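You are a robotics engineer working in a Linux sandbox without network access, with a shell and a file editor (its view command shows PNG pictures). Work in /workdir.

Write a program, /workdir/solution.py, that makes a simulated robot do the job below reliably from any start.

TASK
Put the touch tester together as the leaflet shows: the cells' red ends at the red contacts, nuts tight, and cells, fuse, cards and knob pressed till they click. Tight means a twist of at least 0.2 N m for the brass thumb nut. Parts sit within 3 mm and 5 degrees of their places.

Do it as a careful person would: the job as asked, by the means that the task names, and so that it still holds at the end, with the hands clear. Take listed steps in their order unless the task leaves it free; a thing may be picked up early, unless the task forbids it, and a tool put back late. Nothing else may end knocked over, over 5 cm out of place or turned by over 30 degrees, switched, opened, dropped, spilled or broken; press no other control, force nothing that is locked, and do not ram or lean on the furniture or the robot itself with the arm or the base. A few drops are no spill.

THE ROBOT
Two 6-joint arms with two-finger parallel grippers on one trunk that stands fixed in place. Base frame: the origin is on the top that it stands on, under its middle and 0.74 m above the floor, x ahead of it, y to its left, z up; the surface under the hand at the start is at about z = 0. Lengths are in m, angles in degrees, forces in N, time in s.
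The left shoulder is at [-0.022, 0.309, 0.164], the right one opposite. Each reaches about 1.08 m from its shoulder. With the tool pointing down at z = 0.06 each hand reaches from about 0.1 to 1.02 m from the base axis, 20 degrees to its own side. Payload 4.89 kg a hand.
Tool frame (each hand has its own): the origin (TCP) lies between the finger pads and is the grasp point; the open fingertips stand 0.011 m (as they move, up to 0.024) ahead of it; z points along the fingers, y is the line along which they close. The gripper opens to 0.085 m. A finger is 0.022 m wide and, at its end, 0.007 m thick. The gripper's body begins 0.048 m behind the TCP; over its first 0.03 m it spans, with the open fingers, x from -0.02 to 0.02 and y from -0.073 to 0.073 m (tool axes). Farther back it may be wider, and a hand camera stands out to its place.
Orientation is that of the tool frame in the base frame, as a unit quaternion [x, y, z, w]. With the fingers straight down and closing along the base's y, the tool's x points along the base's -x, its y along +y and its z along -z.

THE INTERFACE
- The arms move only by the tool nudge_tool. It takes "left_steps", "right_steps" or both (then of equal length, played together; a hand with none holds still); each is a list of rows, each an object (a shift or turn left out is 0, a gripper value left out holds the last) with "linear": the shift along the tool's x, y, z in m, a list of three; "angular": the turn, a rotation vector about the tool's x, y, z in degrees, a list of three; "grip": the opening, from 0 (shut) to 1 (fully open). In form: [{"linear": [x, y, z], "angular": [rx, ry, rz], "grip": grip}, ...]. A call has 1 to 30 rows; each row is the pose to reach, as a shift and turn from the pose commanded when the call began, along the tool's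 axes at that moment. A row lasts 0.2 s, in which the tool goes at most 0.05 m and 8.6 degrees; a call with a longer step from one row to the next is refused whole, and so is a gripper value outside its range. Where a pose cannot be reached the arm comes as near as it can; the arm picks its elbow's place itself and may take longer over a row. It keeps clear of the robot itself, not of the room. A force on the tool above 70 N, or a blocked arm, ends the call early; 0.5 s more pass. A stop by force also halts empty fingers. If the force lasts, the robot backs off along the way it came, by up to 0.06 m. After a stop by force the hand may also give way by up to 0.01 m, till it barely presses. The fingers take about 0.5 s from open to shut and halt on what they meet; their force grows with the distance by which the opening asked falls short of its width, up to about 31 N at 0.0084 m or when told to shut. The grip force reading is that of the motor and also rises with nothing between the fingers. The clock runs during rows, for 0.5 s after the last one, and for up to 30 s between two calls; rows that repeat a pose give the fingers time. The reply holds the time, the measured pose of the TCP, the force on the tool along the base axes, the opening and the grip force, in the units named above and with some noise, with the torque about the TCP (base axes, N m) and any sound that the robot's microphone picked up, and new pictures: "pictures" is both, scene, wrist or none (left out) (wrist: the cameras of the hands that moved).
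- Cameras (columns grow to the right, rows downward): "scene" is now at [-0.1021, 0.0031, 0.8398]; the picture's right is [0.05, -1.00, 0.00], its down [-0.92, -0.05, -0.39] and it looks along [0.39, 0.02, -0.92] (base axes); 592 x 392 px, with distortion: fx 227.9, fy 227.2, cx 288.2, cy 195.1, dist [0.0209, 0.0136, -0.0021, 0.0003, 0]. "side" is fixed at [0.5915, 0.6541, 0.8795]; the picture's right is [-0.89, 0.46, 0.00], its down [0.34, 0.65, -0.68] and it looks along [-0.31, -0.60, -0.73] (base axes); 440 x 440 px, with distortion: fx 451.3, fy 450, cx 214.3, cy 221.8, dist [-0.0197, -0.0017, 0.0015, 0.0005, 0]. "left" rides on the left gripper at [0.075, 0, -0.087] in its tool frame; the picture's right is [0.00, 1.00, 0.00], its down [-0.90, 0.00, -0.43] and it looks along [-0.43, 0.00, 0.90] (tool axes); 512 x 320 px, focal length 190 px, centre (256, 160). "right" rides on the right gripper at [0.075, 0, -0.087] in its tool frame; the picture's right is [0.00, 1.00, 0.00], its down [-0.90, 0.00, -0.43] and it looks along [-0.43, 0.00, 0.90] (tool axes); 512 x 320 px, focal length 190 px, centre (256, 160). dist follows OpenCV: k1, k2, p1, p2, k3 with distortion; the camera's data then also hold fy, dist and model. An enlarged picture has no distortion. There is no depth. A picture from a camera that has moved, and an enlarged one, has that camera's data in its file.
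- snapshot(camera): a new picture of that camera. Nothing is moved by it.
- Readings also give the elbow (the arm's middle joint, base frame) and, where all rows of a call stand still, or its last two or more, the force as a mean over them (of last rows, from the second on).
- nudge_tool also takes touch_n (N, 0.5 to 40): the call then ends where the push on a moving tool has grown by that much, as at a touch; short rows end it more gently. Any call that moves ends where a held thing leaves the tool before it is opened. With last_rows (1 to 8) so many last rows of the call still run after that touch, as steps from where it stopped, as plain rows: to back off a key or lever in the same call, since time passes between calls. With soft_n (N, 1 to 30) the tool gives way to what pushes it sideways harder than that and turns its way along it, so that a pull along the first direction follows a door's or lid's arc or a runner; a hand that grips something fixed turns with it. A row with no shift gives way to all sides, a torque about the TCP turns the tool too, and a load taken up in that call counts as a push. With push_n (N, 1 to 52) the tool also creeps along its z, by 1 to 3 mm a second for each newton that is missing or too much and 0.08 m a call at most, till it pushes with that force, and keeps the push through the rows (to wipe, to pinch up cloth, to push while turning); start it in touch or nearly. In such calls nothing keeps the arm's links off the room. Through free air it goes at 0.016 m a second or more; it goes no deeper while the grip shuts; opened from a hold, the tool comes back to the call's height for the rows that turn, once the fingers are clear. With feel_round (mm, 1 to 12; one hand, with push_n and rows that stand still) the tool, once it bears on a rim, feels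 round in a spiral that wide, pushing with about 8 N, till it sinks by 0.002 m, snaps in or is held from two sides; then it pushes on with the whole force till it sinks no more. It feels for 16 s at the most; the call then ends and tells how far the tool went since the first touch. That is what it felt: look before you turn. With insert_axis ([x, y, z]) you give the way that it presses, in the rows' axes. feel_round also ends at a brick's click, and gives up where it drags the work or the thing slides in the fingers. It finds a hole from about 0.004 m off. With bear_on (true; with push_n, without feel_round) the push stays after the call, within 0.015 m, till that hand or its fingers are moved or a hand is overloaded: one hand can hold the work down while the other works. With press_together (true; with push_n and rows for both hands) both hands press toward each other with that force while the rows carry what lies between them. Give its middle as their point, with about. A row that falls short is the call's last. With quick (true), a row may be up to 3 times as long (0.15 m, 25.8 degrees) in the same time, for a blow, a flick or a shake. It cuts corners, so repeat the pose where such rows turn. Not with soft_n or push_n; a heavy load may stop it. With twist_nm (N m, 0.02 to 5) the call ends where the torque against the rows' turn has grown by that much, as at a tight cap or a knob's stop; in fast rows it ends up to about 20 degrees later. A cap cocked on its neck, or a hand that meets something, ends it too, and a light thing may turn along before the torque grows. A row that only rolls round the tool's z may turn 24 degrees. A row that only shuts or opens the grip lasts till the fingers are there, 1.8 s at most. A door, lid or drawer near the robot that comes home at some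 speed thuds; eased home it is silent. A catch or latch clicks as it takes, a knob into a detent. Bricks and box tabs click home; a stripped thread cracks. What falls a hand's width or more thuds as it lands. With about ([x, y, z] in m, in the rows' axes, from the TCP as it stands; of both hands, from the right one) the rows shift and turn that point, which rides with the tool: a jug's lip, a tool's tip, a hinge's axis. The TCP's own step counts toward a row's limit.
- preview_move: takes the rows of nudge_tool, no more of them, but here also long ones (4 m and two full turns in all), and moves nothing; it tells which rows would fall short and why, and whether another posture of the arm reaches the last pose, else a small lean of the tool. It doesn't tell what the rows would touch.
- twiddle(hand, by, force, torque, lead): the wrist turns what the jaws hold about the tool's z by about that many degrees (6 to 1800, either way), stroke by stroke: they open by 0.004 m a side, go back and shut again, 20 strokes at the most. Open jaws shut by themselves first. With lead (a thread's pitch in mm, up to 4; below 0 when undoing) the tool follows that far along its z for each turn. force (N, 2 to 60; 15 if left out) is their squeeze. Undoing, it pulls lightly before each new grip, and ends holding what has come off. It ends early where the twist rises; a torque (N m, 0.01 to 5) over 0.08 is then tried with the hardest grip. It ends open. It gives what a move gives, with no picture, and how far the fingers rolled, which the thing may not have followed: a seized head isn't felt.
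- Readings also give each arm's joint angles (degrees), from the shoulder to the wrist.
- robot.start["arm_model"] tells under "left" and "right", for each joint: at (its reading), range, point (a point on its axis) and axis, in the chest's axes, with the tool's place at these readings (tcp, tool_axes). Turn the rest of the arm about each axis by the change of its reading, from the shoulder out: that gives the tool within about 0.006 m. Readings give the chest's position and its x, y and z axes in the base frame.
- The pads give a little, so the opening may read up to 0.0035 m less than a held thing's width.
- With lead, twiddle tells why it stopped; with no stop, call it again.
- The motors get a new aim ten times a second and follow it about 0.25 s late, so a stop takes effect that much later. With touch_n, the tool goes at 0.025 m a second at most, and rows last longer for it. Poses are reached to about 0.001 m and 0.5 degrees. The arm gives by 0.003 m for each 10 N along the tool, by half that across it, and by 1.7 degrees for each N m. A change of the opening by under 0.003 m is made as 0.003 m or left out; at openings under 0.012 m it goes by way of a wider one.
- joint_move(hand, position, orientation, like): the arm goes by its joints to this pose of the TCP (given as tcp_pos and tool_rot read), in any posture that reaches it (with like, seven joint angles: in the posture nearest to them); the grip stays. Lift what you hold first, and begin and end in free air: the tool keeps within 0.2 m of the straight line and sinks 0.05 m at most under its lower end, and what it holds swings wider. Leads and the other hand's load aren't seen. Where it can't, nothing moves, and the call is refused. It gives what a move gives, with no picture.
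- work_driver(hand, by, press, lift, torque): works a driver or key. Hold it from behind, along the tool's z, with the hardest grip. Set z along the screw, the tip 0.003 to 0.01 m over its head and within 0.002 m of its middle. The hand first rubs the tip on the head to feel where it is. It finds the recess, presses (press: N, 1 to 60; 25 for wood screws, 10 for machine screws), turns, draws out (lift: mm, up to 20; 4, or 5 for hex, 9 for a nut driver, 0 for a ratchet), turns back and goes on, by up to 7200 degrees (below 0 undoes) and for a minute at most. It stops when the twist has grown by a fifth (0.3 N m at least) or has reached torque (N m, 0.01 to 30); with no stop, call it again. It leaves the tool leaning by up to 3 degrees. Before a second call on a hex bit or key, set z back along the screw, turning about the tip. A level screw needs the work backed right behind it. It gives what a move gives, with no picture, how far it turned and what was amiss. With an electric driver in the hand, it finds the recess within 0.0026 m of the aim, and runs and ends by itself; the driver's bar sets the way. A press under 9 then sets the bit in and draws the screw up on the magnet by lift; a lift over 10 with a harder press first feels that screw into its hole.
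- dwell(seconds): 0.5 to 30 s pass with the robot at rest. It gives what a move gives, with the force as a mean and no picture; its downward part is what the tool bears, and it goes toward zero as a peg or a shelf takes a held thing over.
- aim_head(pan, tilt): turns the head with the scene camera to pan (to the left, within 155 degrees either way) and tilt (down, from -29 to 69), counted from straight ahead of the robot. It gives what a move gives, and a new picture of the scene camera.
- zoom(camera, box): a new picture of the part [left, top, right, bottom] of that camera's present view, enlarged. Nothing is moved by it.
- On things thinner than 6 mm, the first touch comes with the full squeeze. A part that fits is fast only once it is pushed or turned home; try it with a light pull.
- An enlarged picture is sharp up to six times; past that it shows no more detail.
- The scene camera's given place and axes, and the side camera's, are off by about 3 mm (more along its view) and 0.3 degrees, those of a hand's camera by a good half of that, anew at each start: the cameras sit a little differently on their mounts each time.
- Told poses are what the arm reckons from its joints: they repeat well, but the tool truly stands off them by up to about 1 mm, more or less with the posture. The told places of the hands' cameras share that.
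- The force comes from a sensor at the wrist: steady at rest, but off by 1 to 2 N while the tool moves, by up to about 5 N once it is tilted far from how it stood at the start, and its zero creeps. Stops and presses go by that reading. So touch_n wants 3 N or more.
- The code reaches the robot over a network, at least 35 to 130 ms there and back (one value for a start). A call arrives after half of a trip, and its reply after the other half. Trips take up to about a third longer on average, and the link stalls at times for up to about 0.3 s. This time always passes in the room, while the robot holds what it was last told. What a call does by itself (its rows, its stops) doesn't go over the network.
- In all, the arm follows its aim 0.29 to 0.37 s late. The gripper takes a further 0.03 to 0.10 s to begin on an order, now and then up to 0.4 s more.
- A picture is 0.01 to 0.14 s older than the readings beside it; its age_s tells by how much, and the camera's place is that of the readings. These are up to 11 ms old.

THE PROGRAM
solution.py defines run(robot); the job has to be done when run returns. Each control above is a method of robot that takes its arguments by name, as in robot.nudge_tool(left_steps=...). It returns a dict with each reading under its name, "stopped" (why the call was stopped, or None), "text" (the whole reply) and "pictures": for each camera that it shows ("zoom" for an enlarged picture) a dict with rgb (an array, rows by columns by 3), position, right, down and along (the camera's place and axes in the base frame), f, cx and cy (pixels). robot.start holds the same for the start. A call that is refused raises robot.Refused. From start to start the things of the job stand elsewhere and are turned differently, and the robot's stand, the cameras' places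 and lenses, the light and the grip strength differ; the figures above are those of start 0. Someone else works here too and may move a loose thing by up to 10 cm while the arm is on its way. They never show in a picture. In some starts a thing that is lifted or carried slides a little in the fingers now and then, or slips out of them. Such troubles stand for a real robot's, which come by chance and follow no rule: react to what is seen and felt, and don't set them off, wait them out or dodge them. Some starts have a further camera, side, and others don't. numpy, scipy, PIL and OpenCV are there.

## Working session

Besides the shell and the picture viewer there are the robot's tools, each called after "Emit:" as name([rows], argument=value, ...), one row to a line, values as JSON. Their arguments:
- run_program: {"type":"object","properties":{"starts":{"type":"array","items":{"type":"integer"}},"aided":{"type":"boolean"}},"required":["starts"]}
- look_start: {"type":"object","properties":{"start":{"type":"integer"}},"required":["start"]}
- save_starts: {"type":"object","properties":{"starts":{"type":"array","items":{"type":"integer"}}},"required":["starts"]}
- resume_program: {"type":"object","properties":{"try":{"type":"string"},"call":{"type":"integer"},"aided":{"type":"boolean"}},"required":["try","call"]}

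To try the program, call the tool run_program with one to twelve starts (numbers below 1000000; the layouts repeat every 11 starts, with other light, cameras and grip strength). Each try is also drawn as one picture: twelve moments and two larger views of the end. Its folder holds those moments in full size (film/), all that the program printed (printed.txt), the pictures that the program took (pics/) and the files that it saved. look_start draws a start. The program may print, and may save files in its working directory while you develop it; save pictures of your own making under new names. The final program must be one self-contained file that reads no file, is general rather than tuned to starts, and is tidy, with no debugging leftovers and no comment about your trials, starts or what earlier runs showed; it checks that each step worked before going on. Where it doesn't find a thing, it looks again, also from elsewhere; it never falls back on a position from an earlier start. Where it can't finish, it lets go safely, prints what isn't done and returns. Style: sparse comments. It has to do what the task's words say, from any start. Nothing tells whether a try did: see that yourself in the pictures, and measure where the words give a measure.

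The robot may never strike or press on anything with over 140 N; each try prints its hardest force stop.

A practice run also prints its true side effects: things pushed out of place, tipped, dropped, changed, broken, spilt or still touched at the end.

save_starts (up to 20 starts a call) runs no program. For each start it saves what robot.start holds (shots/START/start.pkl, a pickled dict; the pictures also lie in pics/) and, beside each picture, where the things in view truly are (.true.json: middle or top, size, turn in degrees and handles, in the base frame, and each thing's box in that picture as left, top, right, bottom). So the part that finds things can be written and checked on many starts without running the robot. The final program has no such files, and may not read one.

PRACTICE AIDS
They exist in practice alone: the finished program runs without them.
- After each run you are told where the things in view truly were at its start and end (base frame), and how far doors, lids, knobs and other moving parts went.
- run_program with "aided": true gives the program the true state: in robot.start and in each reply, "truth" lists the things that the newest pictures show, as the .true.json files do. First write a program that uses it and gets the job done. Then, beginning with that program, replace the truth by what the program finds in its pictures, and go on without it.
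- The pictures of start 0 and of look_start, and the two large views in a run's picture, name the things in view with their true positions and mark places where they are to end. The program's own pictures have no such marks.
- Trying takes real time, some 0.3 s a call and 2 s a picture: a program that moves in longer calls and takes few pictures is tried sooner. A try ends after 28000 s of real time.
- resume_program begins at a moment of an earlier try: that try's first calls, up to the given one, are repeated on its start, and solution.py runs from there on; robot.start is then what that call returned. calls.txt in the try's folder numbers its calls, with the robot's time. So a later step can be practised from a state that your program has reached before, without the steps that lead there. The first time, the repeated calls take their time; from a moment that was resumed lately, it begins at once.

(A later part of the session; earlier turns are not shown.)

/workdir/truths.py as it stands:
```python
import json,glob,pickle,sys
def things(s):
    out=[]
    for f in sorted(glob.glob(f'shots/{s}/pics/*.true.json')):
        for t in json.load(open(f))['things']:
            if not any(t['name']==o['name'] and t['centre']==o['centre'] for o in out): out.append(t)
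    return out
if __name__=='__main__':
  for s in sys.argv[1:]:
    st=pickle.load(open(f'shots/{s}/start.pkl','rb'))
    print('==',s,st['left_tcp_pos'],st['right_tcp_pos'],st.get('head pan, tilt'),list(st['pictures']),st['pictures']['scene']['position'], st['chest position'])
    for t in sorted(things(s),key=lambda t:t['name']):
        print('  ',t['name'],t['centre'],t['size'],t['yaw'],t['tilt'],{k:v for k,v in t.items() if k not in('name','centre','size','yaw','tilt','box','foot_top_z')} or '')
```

View /workdir/v/sc0.png

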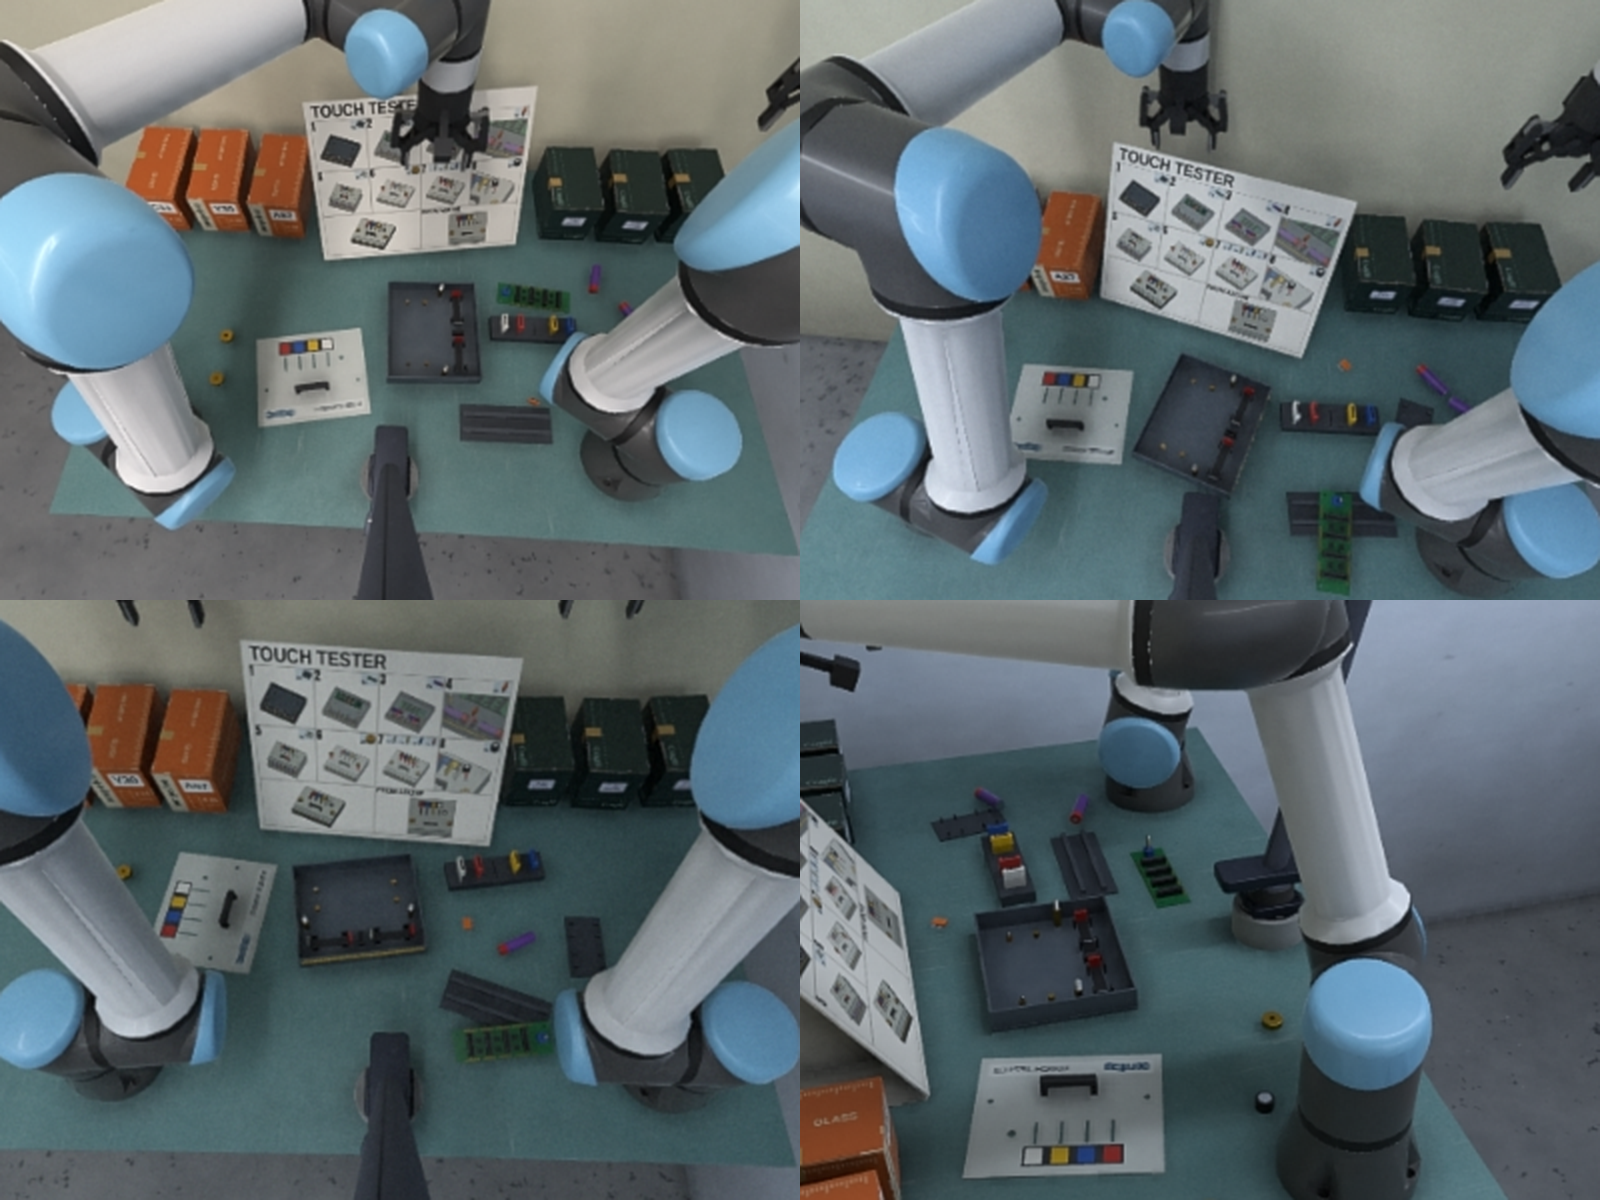

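View /workdir/v/sc1.png

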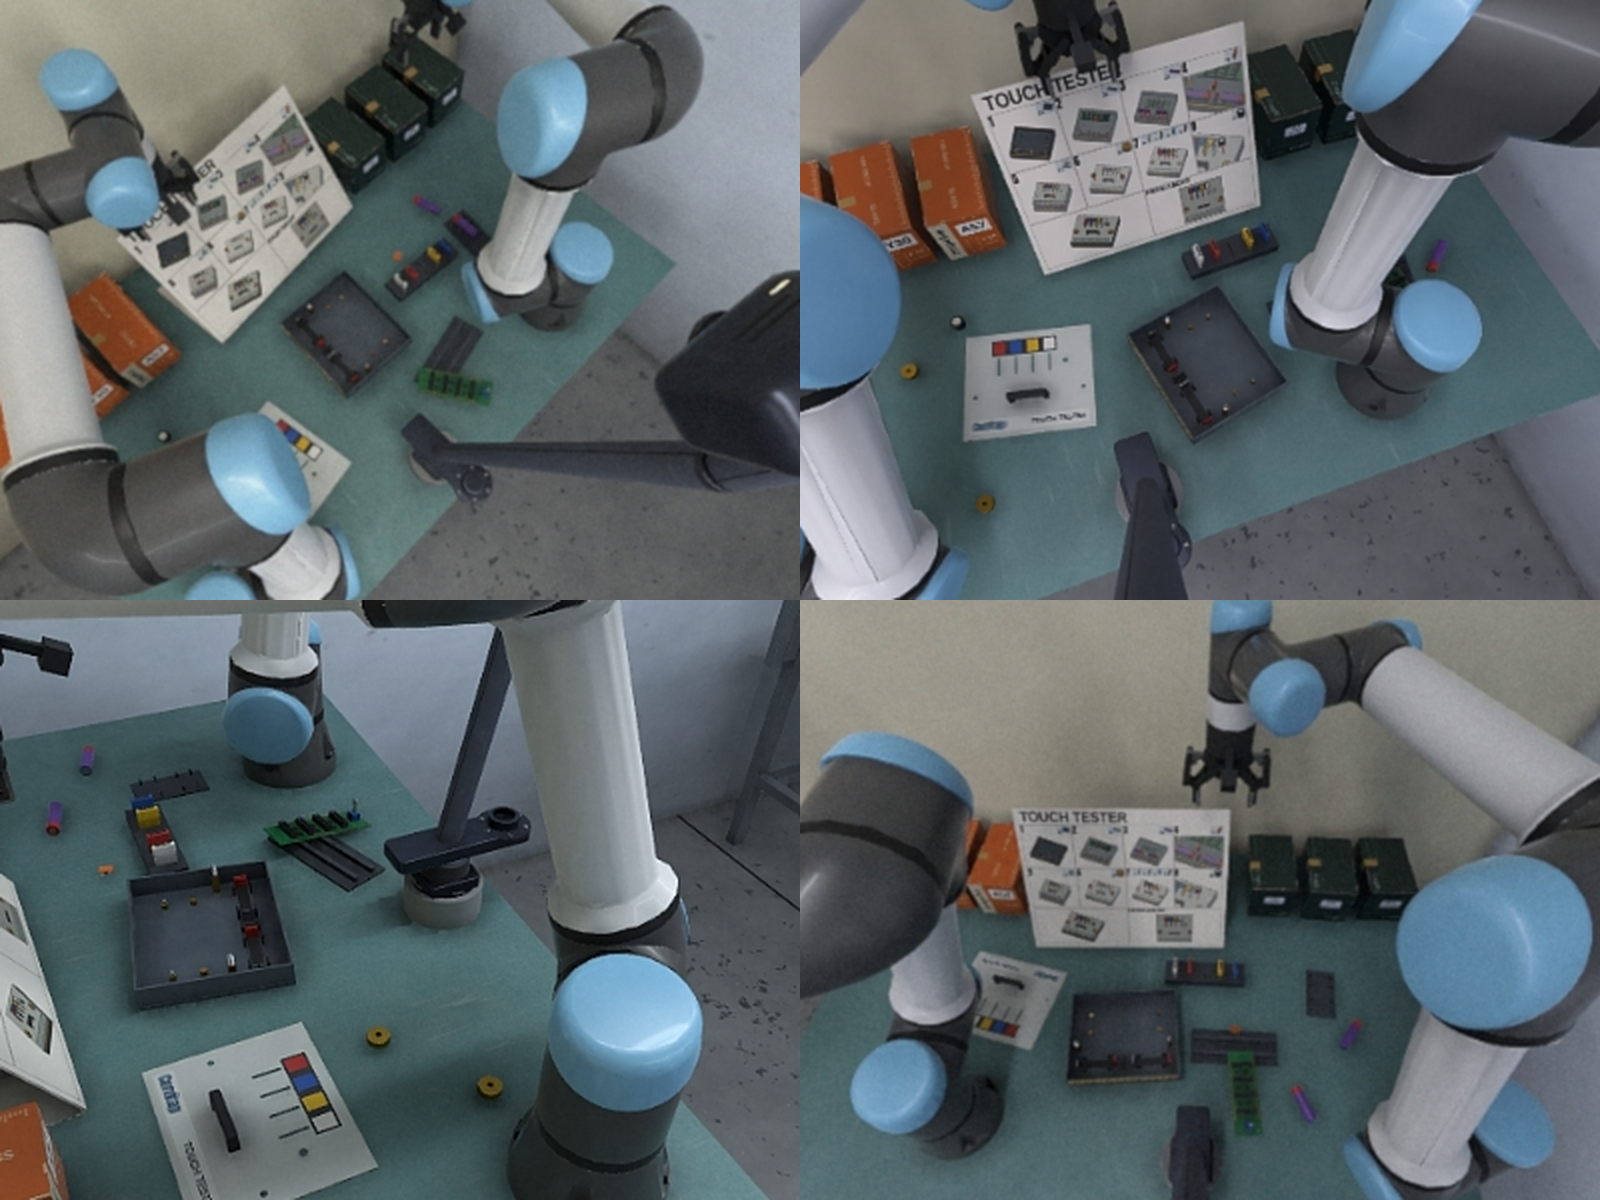

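View /workdir/v/sc2.png

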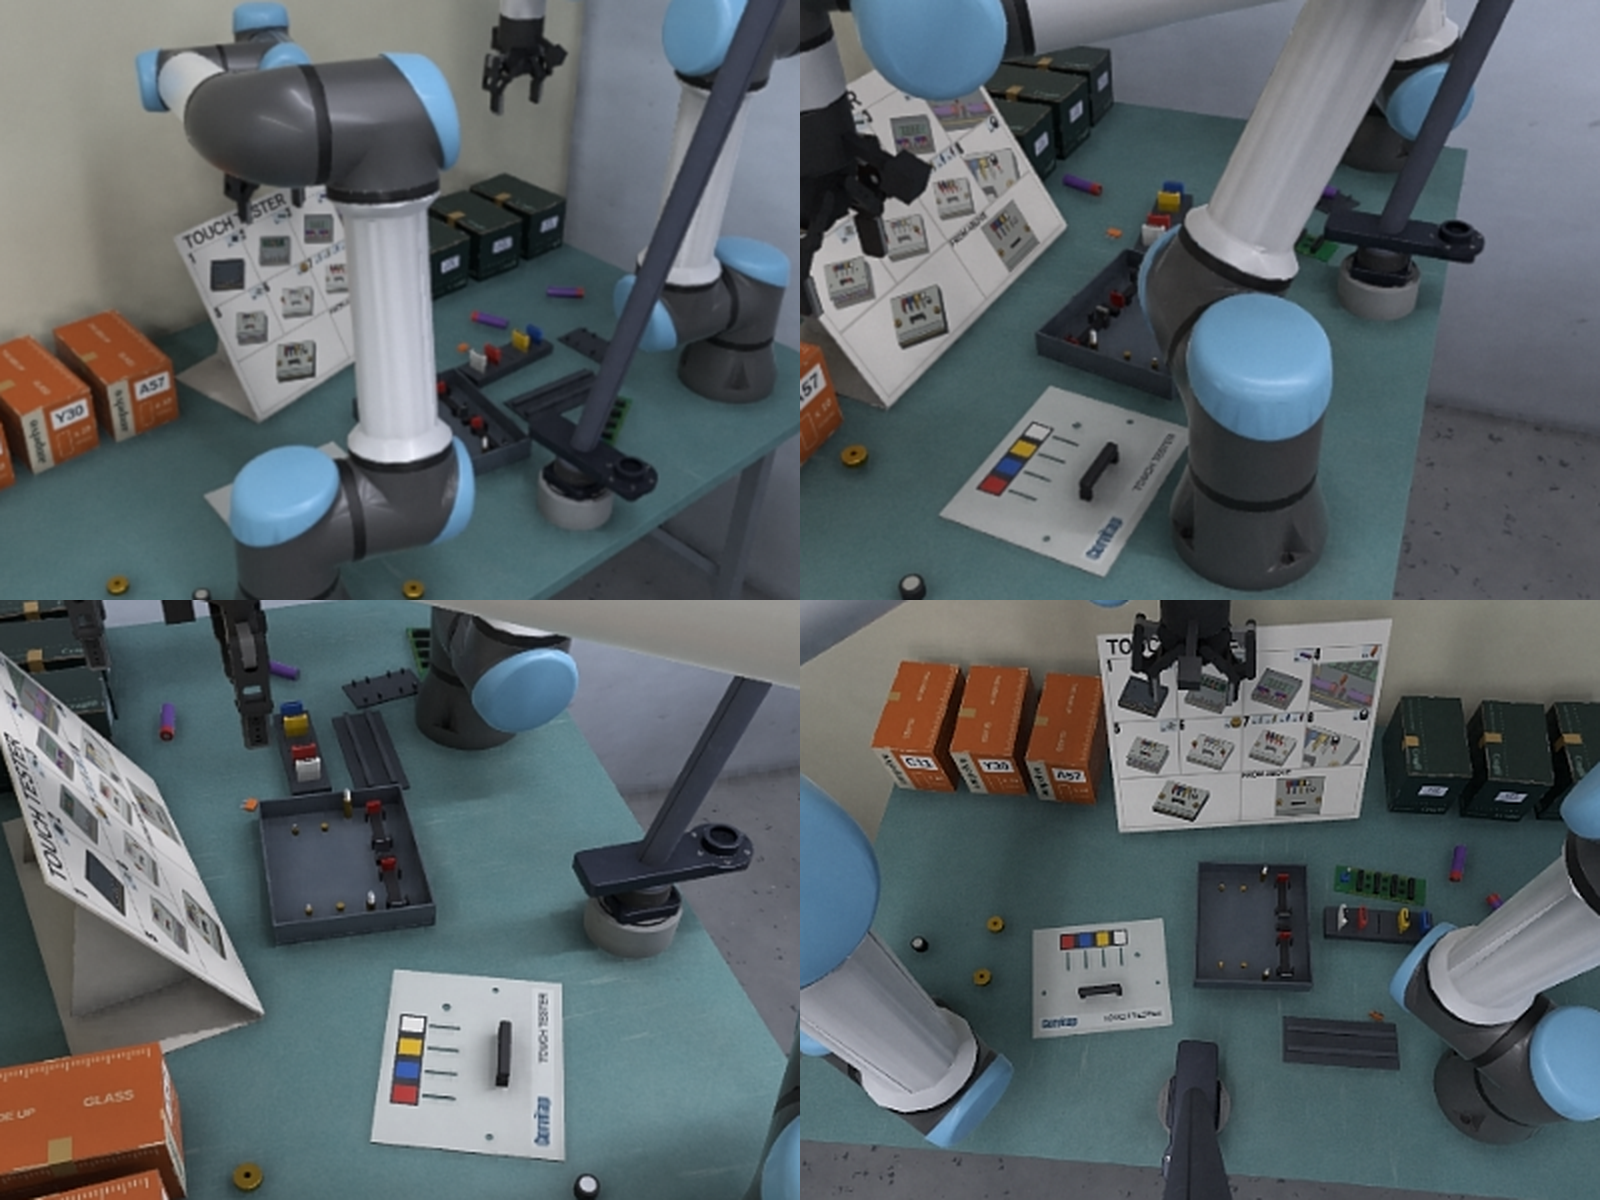

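```bash
cd /workdir; cat > solution.py <<'E'
import numpy as np, json
from PIL import Image
def run(robot):
    print(json.dumps(robot.start.get('truth'))[:6000])
    # leaflet in scene picture of start 2
    x0,y0,x1,y1=212,38,362,146
    k=0
    for (a,b,c,d) in [(212,38,362,146),(216,50,290,100),(284,52,360,104),(218,80,290,125),(284,84,358,128),(222,108,350,146)]:
        r=robot.zoom(camera='scene',box=[a,b,c,d])
        p=r['pictures']['zoom']
        print({k:(v if k!='rgb' else v.shape) for k,v in p.items()}, r['text'])
    for (a,b,c,d) in [(236,140,316,210),(170,140,240,212),(310,135,375,175),(310,195,385,260),(320,170,405,215)]:
        r=robot.zoom(camera='scene',box=[a,b,c,d])
    print(r.keys())
    r=robot.snapshot(camera='left'); print(r['text'], r.keys())
    r=robot.zoom(camera='left',box=[100,50,400,250]);p=r['pictures']['zoom'];print({k:(v if k!='rgb' else v.shape) for k,v in p.items()})
    r=robot.zoom(camera='left',box=[100,50,150,100]);p=r['pictures']['zoom'];print({k:(v if k!='rgb' else v.shape) for k,v in p.items()})
    r=robot.zoom(camera='left',box=[0,0,512,320]);p=r['pictures']['zoom'];print({k:(v if k!='rgb' else v.shape) for k,v in p.items()})
    r=robot.zoom(camera='left',box=[0,0,200,50]);p=r['pictures']['zoom'];print({k:(v if k!='rgb' else v.shape) for k,v in p.items()})
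    r=robot.dwell(seconds=0.5); print(r['text'])
E
```

```text
(no output)
```

Emit:
run_program(starts=[2], aided=true)

```text
start 2: the program ran to its end; ended at 2 s after 17 calls; force stops 0; side effects: none; picture: runs/002_start2/film.png
truly, at the start (base frame, m): touch tester chassis middle [0.308, 0.058, 0.026], turned -82.0 degrees; main board middle [0.083, -0.174, 0.026], turned -84.0 degrees; tester cover middle [0.309, 0.31, 0.014], turned -7.0 degrees; cell middle [0.16, -0.343, 0.009], turned 65.0 degrees; cell middle [0.254, -0.208, 0.009], turned 116.0 degrees; fuse middle [0.293, -0.132, 0.003], turned -85.0 degrees; brass thumb nut middle [0.355, 0.555, 0.007], turned 74.0 degrees; brass thumb nut middle [0.376, 0.473, 0.007], turned 126.0 degrees; round knob middle [0.199, 0.441, 0.008], turned -107.0 degrees; red model card middle [0.387, -0.147, 0.026], turned -82.0 degrees; blue model card middle [0.401, -0.242, 0.026], turned -82.0 degrees; yellow model card middle [0.396, -0.21, 0.026], turned -82.0 degrees; white model card middle [0.382, -0.116, 0.026], turned -82.0 degrees; sealed ampelvo carton middle [0.611, 0.36, 0.051], turned -92.0 degrees; sealed cragfil carton middle [0.621, -0.255, 0.052], turned -89.0 degrees; sealed cragfil carton middle [0.617, -0.385, 0.052], turned -93.0 degrees
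truly, at the end (base frame, m): touch tester chassis middle [0.308, 0.058, 0.026], turned -82.0 degrees; main board middle [0.083, -0.174, 0.026], turned -84.0 degrees; tester cover middle [0.309, 0.31, 0.014], turned -7.0 degrees; cell middle [0.16, -0.343, 0.009], turned 65.0 degrees; cell middle [0.254, -0.208, 0.009], turned 116.0 degrees; fuse middle [0.293, -0.132, 0.003], turned -85.0 degrees; brass thumb nut middle [0.355, 0.555, 0.007], turned 74.0 degrees; brass thumb nut middle [0.376, 0.473, 0.007], turned 126.0 degrees; round knob middle [0.199, 0.441, 0.008], turned -107.0 degrees; red model card middle [0.387, -0.147, 0.026], turned -82.0 degrees; blue model card middle [0.401, -0.242, 0.026], turned -82.0 degrees; yellow model card middle [0.396, -0.21, 0.026], turned -82.0 degrees; white model card middle [0.382, -0.116, 0.026], turned -82.0 degrees; sealed ampelvo carton middle [0.611, 0.36, 0.051], turned -92.0 degrees; sealed cragfil carton middle [0.621, -0.255, 0.052], turned -89.0 degrees; sealed cragfil carton middle [0.617, -0.385, 0.052], turned -93.0 degrees
  0.0077, -0.9225]), 'f': 2167.0, 'cx': 33.5, 'cy': 909.5, 'age_s': 0.045, 'rgb': (393, 592, 3)} 8.03 times; it has an f, cx and cy of its own
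{'position': array([-0.1022,  0.0012,  0.8396]), 'right': array([ 0.0198, -0.9998,  0.    ]), 'down': array([-0.9224, -0.0183, -0.3859]), 'along': array([ 0.3858,  0.0077, -0.9225]), 'f': 1250.9, 'cx': 306.2, 'cy': 511.5, 'age_s': 0.028, 'rgb': (393, 592, 3)} 4.64 times; it has an f, cx and cy of its own
dict_keys(['stopped', 'text', '7.01 times; it has an f, cx and cy of its own', 'truth', 'pictures'])
taken dict_keys(['stopped', 'text', 'taken', 'truth', 'pictures'])
{'position': array([0.5589, 0.336 , 0.3813]), 'right': array([-3.e-04,  1.e+00, -3.e-04]), 'down': array([9.026e-01, 4.000e-04, 4.303e-01]), 'along': array([ 4.303e-01, -1.000e-04, -9.026e-01]), 'f': 304.6, 'cx': 265.6, 'cy': 176.0, 'age_s': 0.039, 'rgb': (320, 512, 3)}
{'position': array([0.5589, 0.336 , 0.3813]), 'right': array([-3.e-04,  1.e+00, -3.e-04]), 'down': array([9.027e-01, 4.000e-04, 4.303e-01]), 'along': array([ 4.303e-01, -1.000e-04, -9.027e-01]), 'f': 1218.3, 'cx': 1094.4, 'cy': 704.0, 'age_s': 0.032, 'rgb': (320, 512, 3)}
{'position': array([0.5589, 0.336 , 0.3813]), 'right': array([-3.e-04,  1.e+00, -3.e-04]), 'down': array([9.027e-01, 4.000e-04, 4.303e-01]), 'along': array([ 4.303e-01, -1.000e-04, -9.027e-01]), 'f': 190.4, 'cx': 256.0, 'cy': 160.0, 'age_s': 0.016, 'rgb': (320, 512, 3)}
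{'position': array([0.5589, 0.336 , 0.3813]), 'right': array([-3.e-04,  1.e+00, -3.e-04]), 'down': array([9.027e-01, 4.000e-04, 4.302e-01]), 'along': array([ 4.302e-01, -1.000e-04, -9.027e-01]), 'f': 487.3, 'cx': 655.4, 'cy': 409.6, 'age_s': 0.022, 'rgb': (320, 512, 3)}
t: 1.9
left_tcp_pos: [0.6345, 0.3355, 0.2935]
left_tool_rot: [0.0, 1.0, 0.0, 0.0]
left_ft_force: [0.3, -0.1, 0.0]
left_mean force: [-0.01, -0.15, 0.06]
left_moment: [0.01, 0.04, -0.01]
left_gripper_width: 0.0853
left_gripper_force: 0.0
left_joint angles: [-5.0, 10.3, 0.0, 86.6, 96.9, 90.0, -4.9]
left_elbow: [0.136, 0.4201, 0.582]
right_tcp_pos: [0.6452, -0.2838, 0.3066]
right_tool_rot: [0.0, 1.0, 0.0, 0.0]
right_ft_force: [0.0, 0.1, 0.1]
right_mean force: [-0.16, -0.06, -0.09]
right_moment: [-0.02, 0.0, 0.0]
right_gripper_width: 0.0853
right_gripper_force: 0.1
right_joint angles: [0.2, 12.9, 0.0, 81.5, 94.3, 90.0, 0.2]
right_elbow: [0.155, -0.4129, 0.578]
chest position: [0.0001, -0.0001, 0.164]
chest axes: [[1.0, 0.0, 0.0], [0.0, 1.0, 0.0], [0.0, 0.0, 1.0]]
head pan, tilt: [1.1, 67.3]
```

```bash
cd /workdir; ls -R runs | head -70; cat runs/002_start2/calls.txt; head -c 1500 runs/002_start2/printed.txt; python3 -c "
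from PIL import Image
import glob
fs=sorted(glob.glob('runs/002_start2/pics/*zoom*.png'))
print(fs)
for k in range(2):
    W=Image.new('RGB',(592*3,393*2))
    for i,f in enumerate(fs[k*6:k*6+6]): W.paste(Image.open(f),((i%3)*592,(i//3)*393))
    W.save(f'v/z{k}.png')
"
```

```text
runs:
002_start2

runs/002_start2:
calls.txt
film
film.png
pics
printed.txt
solution.py

runs/002_start2/film:
00_0s.png
01_0s.png
02_0s.png
03_0s.png
04_0s.png
05_0s.png
06_2s.png
07_2s.png
08_2s.png
09_2s.png
10_2s.png
11_2s.png

runs/002_start2/pics:
000_left.json
000_left.png
000_right.json
000_right.png
000_scene.json
000_scene.png
000_side.json
000_side.png
001_zoom.json
001_zoom.png
002_zoom.json
002_zoom.png
003_zoom.json
003_zoom.png
004_zoom.json
004_zoom.png
005_zoom.json
005_zoom.png
006_zoom.json
006_zoom.png
007_zoom.json
007_zoom.png
008_zoom.json
008_zoom.png
009_zoom.json
009_zoom.png
010_zoom.json
010_zoom.png
011_zoom.json
011_zoom.png
012_left.json
012_left.png
013_zoom.json
013_zoom.png
014_zoom.json
014_zoom.png
015_zoom.json
015_zoom.png
016_zoom.json
016_zoom.png
1 0.1 s zoom
2 0.1 s zoom
3 0.2 s zoom
4 0.2 s zoom
5 0.3 s zoom
6 0.3 s zoom
7 0.4 s zoom
8 0.4 s zoom
9 0.5 s zoom
10 0.6 s zoom
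11 0.6 s zoom
12 0.7 s snapshot
13 0.7 s zoom
14 0.8 s zoom
15 0.8 s zoom
16 0.9 s zoom
17 1.9 s dwell
[{"name": "touch tester chassis", "centre": [0.308, 0.058, 0.026], "size": [0.21, 0.18, 0.051], "yaw": -82.0, "tilt": 0, "foot_top_z": [0.0, 0.051]}, {"name": "main board", "centre": [0.083, -0.174, 0.026], "size": [0.15, 0.05, 0.036], "yaw": -84.0, "tilt": 9, "foot_top_z": [0.0, 0.052]}, {"name": "tester cover", "centre": [0.309, 0.31, 0.014], "size": [0.21, 0.18, 0.028], "yaw": -7.0, "tilt": 0, "foot_top_z": [0.0, 0.028]}, {"name": "cell", "centre": [0.16, -0.343, 0.009], "size": [0.065, 0.018, 0.018], "yaw": 65.0, "tilt": 9, "foot_top_z": [-0.002, 0.019]}, {"name": "cell", "centre": [0.254, -0.208, 0.009], "size": [0.065, 0.018, 0.018], "yaw": 116.0, "tilt": 9, "foot_top_z": [-0.002, 0.019]}, {"name": "fuse", "centre": [0.293, -0.132, 0.003], "size": [0.005, 0.019, 0.02], "yaw": -85.0, "tilt": 90, "foot_top_z": [0.0, 0.005]}, {"name": "brass thumb nut", "centre": [0.355, 0.555, 0.007], "size": [0.026, 0.026, 0.014], "yaw": 74.0, "tilt": 0, "foot_top_z": [0.0, 0.014]}, {"name": "brass thumb nut", "centre": [0.376, 0.473, 0.007], "size": [0.026, 0.026, 0.014], "yaw": 126.0, "tilt": 0, "foot_top_z": [0.0, 0.014]}, {"name": "round knob", "centre": [0.199, 0.441, 0.008], "size": [0.022, 0.022, 0.016], "yaw": -107.0, "tilt": 0, "foot_top_z": [0.0, 0.016]}, {"name": "red model card", "centre": [0.387, -0.147, 0.026], "size": [0.008, 0.03, 0.042], "yaw": -82.0, "tilt": 1, "foot_top_z": [0.005, 0.047]}, {"name": "blue model card", "centre": [0.401, -0.242, 0.026], "size": [0.008, 0['runs/002_start2/pics/001_zoom.png', 'runs/002_start2/pics/002_zoom.png', 'runs/002_start2/pics/003_zoom.png', 'runs/002_start2/pics/004_zoom.png', 'runs/002_start2/pics/005_zoom.png', 'runs/002_start2/pics/006_zoom.png',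 'runs/002_start2/pics/007_zoom.png', 'runs/002_start2/pics/008_zoom.png', 'runs/002_start2/pics/009_zoom.png', 'runs/002_start2/pics/010_zoom.png', 'runs/002_start2/pics/011_zoom.png', 'runs/002_start2/pics/013_zoom.png', 'runs/002_start2/pics/014_zoom.png', 'runs/002_start2/pics/015_zoom.png', 'runs/002_start2/pics/016_zoom.png']
```

View /workdir/v/z0.png

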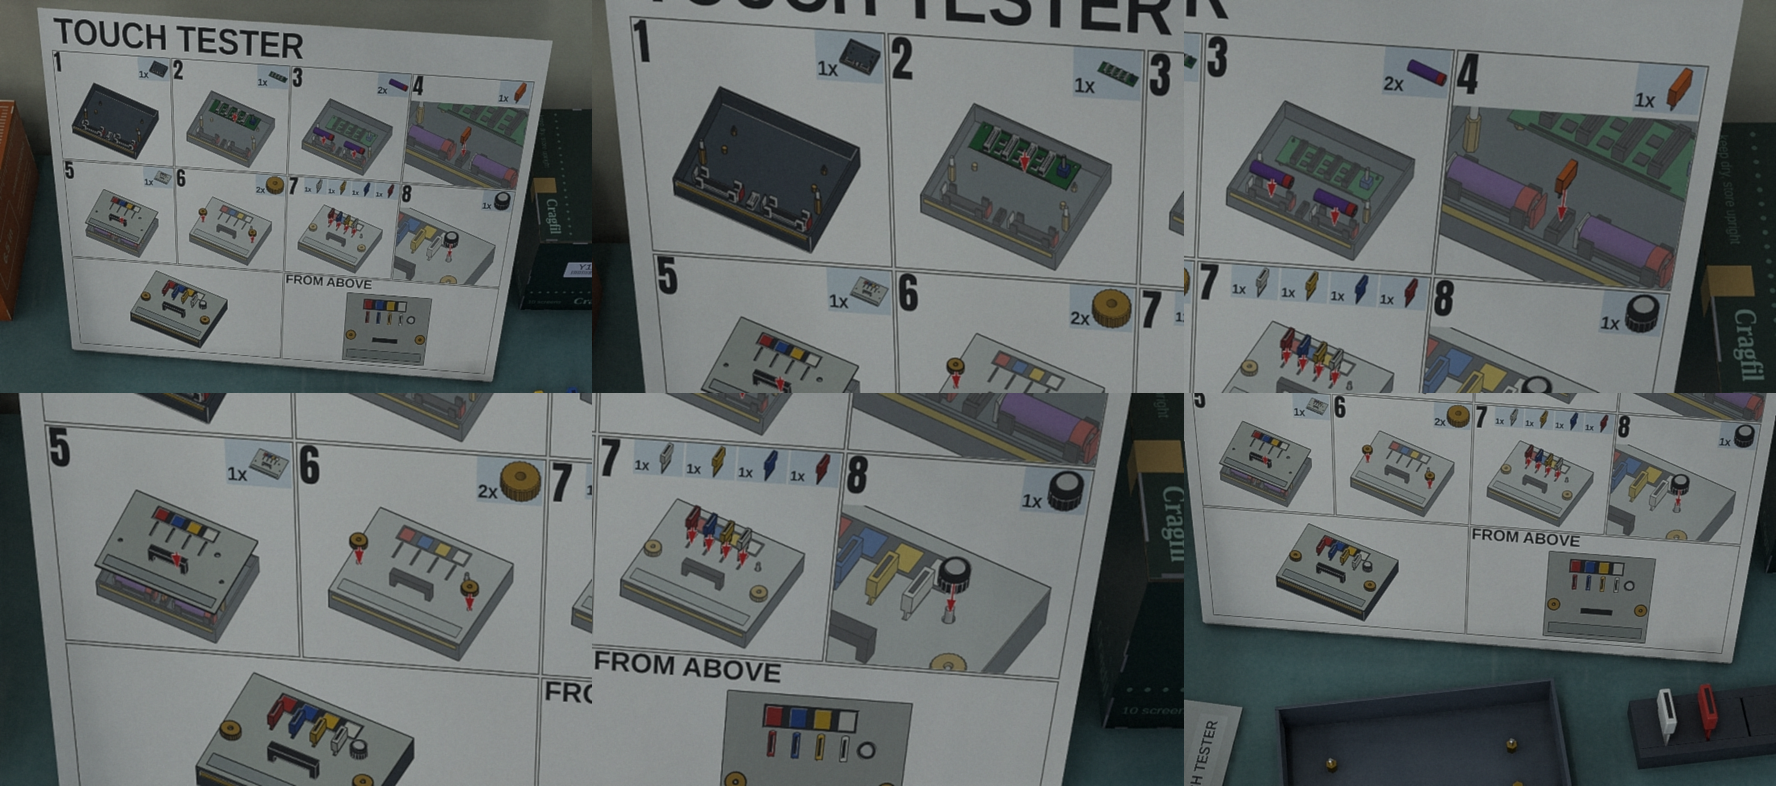

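View /workdir/v/z1.png

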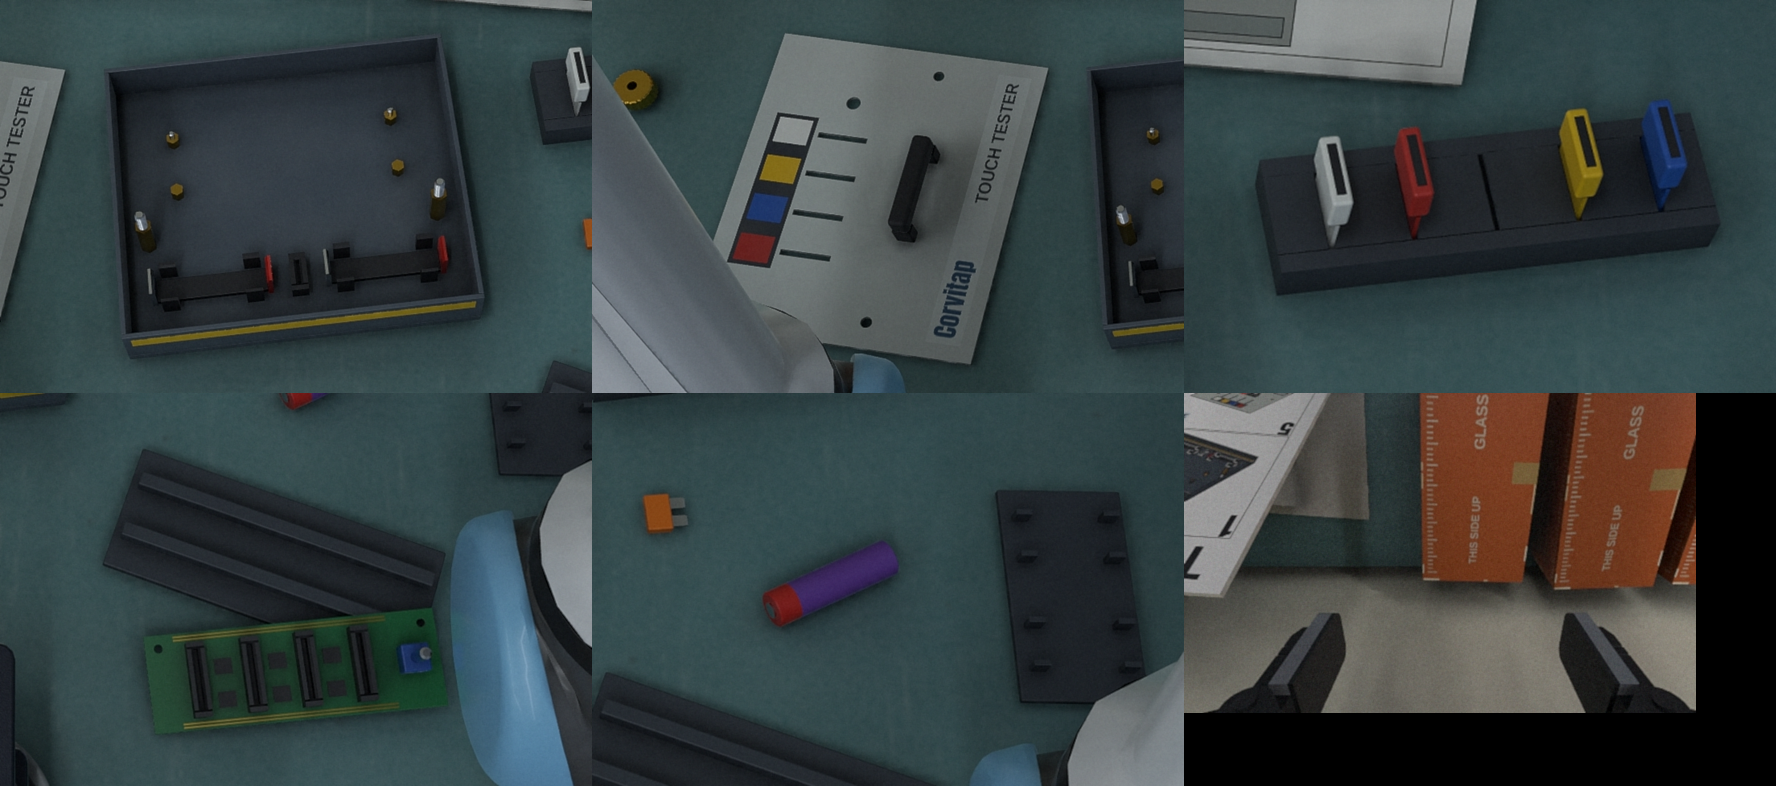

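Emit:
look_start(start=7)

```text
t: 0.0
left_tcp_pos: [0.1593, 0.7791, 0.313]
left_tool_rot: [0.002, 1.0, 0.001, -0.001]
left_ft_force: [0.0, 0.0, 0.0]
left_moment: [0.0, 0.0, 0.0]
left_gripper_width: 0.0853
left_gripper_force: 0.1
left_joint angles: [-95.6, -19.9, 0.0, 111.2, 91.4, 90.1, -95.7]
left_elbow: [0.081, 0.277, 0.564]
right_tcp_pos: [0.5605, -0.0301, 0.3163]
right_tool_rot: [0.0, 1.0, 0.0, 0.0]
right_ft_force: [0.0, 0.0, 0.0]
right_moment: [0.0, 0.0, 0.0]
right_gripper_width: 0.0853
right_gripper_force: 0.1
right_joint angles: [25.7, 17.6, 0.0, 74.0, 91.6, 90.0, 25.7]
right_elbow: [0.173, -0.358, 0.5689]
chest position: [-0.0, -0.0, 0.164]
chest axes: [[1.0, 0.0, 0.0], [0.0, 1.0, 0.0], [0.0, 0.0, 1.0]]
head pan, tilt: [3.0, 58.3]
pictures: runs/003_start7/pics/000_scene.png, runs/003_start7/pics/000_right.png, runs/003_start7/pics/000_left.png, runs/003_start7/pics/000_side.png
```

View /workdir/runs/002_start2/film.png

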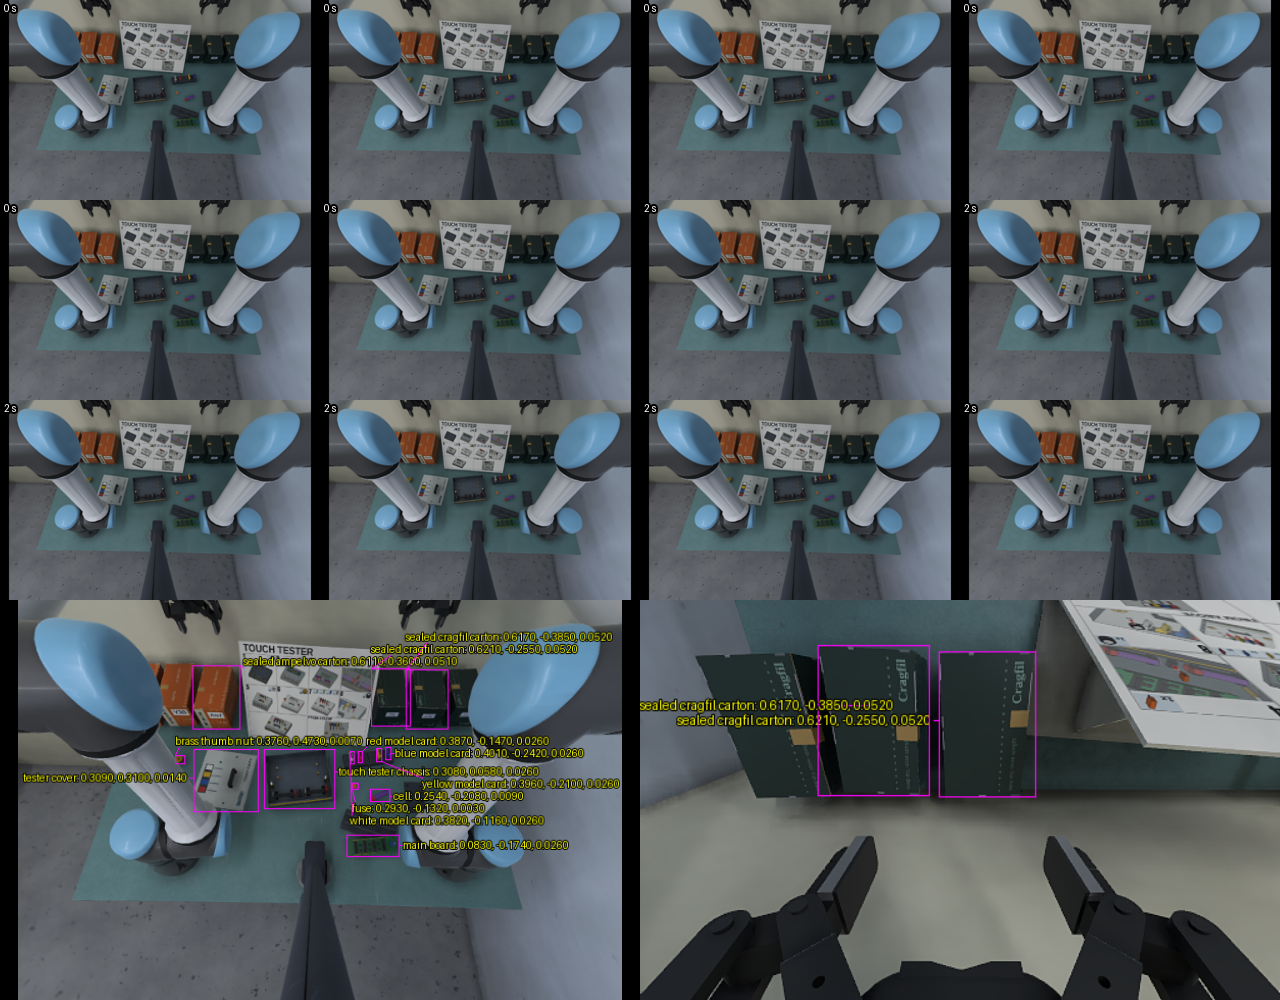

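```bash
mkdir -p /workdir/src /workdir/exp; cd /workdir
cat > exp/base.py <<'E'
import numpy as np, json, time, math
from scipy.spatial.transform import Rotation as Rot
def rv(v): return Rot.from_rotvec(np.radians(np.asarray(v,float))).as_matrix()
def Rz(a): return rv([0,0,a])
DOWN=np.diag([-1.,1,-1])
class B:
    def __init__(s,robot):
        s.r=robot; s.last=dict(robot.start)
    def upd(s,r):
        s.last.update({k:v for k,v in r.items() if k!='pictures'}); return r
    def pose(s,h):
        return np.array(s.last[h+'_tcp_pos']), Rot.from_quat(s.last[h+'_tool_rot']).as_matrix()
    def rows(s,h,p,R,grip=None,step=0.045,ang=8,hold=0):
        p0,R0=s.pose(h)
        d=R0.T@(np.array(p)-p0); w=np.degrees(Rot.from_matrix(R0.T@R).as_rotvec())
        n=max(1,int(math.ceil(max(np.linalg.norm(d)/step,np.linalg.norm(w)/ang))))
        rows=[dict(linear=list(d*k/n),angular=list(w*k/n)) for k in range(1,n+1)]
        rows+= [dict(rows[-1]) for _ in range(hold)]
        if grip is not None:
            for r in rows: r['grip']=grip
        return rows
    def go(s,h,p,R,grip=None,step=0.045,ang=8,hold=0,quiet=False,**kw):
        while True:
            rows=s.rows(h,p,R,grip,step,ang,hold)
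            r=s.upd(s.r.nudge_tool(**{h+'_steps':rows[:30]},**kw))
            if len(rows)<=30 or r['stopped']: break
        p1,R1=s.pose(h)
        if not quiet: print('go',h,np.round(p,4),'err mm',np.round((p1-p)*1000,2),'deg',np.round(np.degrees(Rot.from_matrix(R.T@R1).as_rotvec()),2),r['stopped'],'t',r['t'],'F',r[h+'_ft_force'],'q',r[h+'_joint angles'],extra(r))
        return r
    def preview(s,h,p,R):
        return s.r.preview_move(**{h+'_steps':s.rows(h,p,R,step=0.1,ang=20)})
    def zoom_at(s,h,pt,z=3):
        p,R=s.pose(h)
        c=np.array(pt)-(p+R@[0.075,0,-0.087]); c=R.T@c
        d=c@[-0.43,0,0.9027]; u=256+190.4*c[1]/d; v=160+190.4*(c@[-0.9027,0,-0.43])/d
        w,hh=256/z,160/z
        u=min(max(u,w),512-w); v=min(max(v,hh),320-hh)
        return s.r.zoom(camera=h,box=[u-w,v-hh,u+w,v+hh])['pictures']['zoom']
def extra(r):
    std=('t:','left_','right_','chest','head')
    return [l for l in r['text'].split('\n') if not l.startswith(std)]
E
cat > exp/e1.py <<'E'
def run(robot):
    b=B(robot); h='right'
    t0=time.time()
    b.go(h,[0.35,-0.3,0.35],DOWN)
    b.go(h,[0.35,-0.3,0.35],DOWN)
    b.go(h,[0.35,-0.3,0.35],DOWN)
    print(time.time()-t0)
    b.go(h,[0.35,-0.3,0.20],DOWN,hold=2)
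    b.go(h,[0.35,-0.3,0.20],DOWN)
    b.go(h,[0.3505,-0.3,0.20],DOWN)
    b.go(h,[0.351,-0.3,0.20],DOWN)
    b.go(h,[0.351,-0.3002,0.20],DOWN)
    print(time.time()-t0)
    for p in ([0.16,-0.343,0.02],[0.083,-0.174,0.02],[0.25,-0.42,0.02],[0.3,-0.42,0.02],[0.35,-0.42,0.02],[0.2,-0.5,0.02]):
        r=b.preview(h,p,DOWN); print(p,r['text'],[k for k in r])
    print(time.time()-t0)
    for g in (1,0.75,0.5,0.25,0.1,0):
        r=b.go(h,[0.35,-0.3,0.20],DOWN,grip=g,hold=3); print(r[h+'_gripper_width'],r[h+'_gripper_force'])
        robot.snapshot(camera=h)
    print(time.time()-t0)
    b.zoom_at(h,[0.35,-0.3,0.19],4)
    print(time.time()-t0)
E
cat > mk.sh <<'E'
#!/bin/bash
cat exp/base.py "$@" > solution.py
E
chmod +x mk.sh; ./mk.sh exp/e1.py
```

```text
(no output)
```

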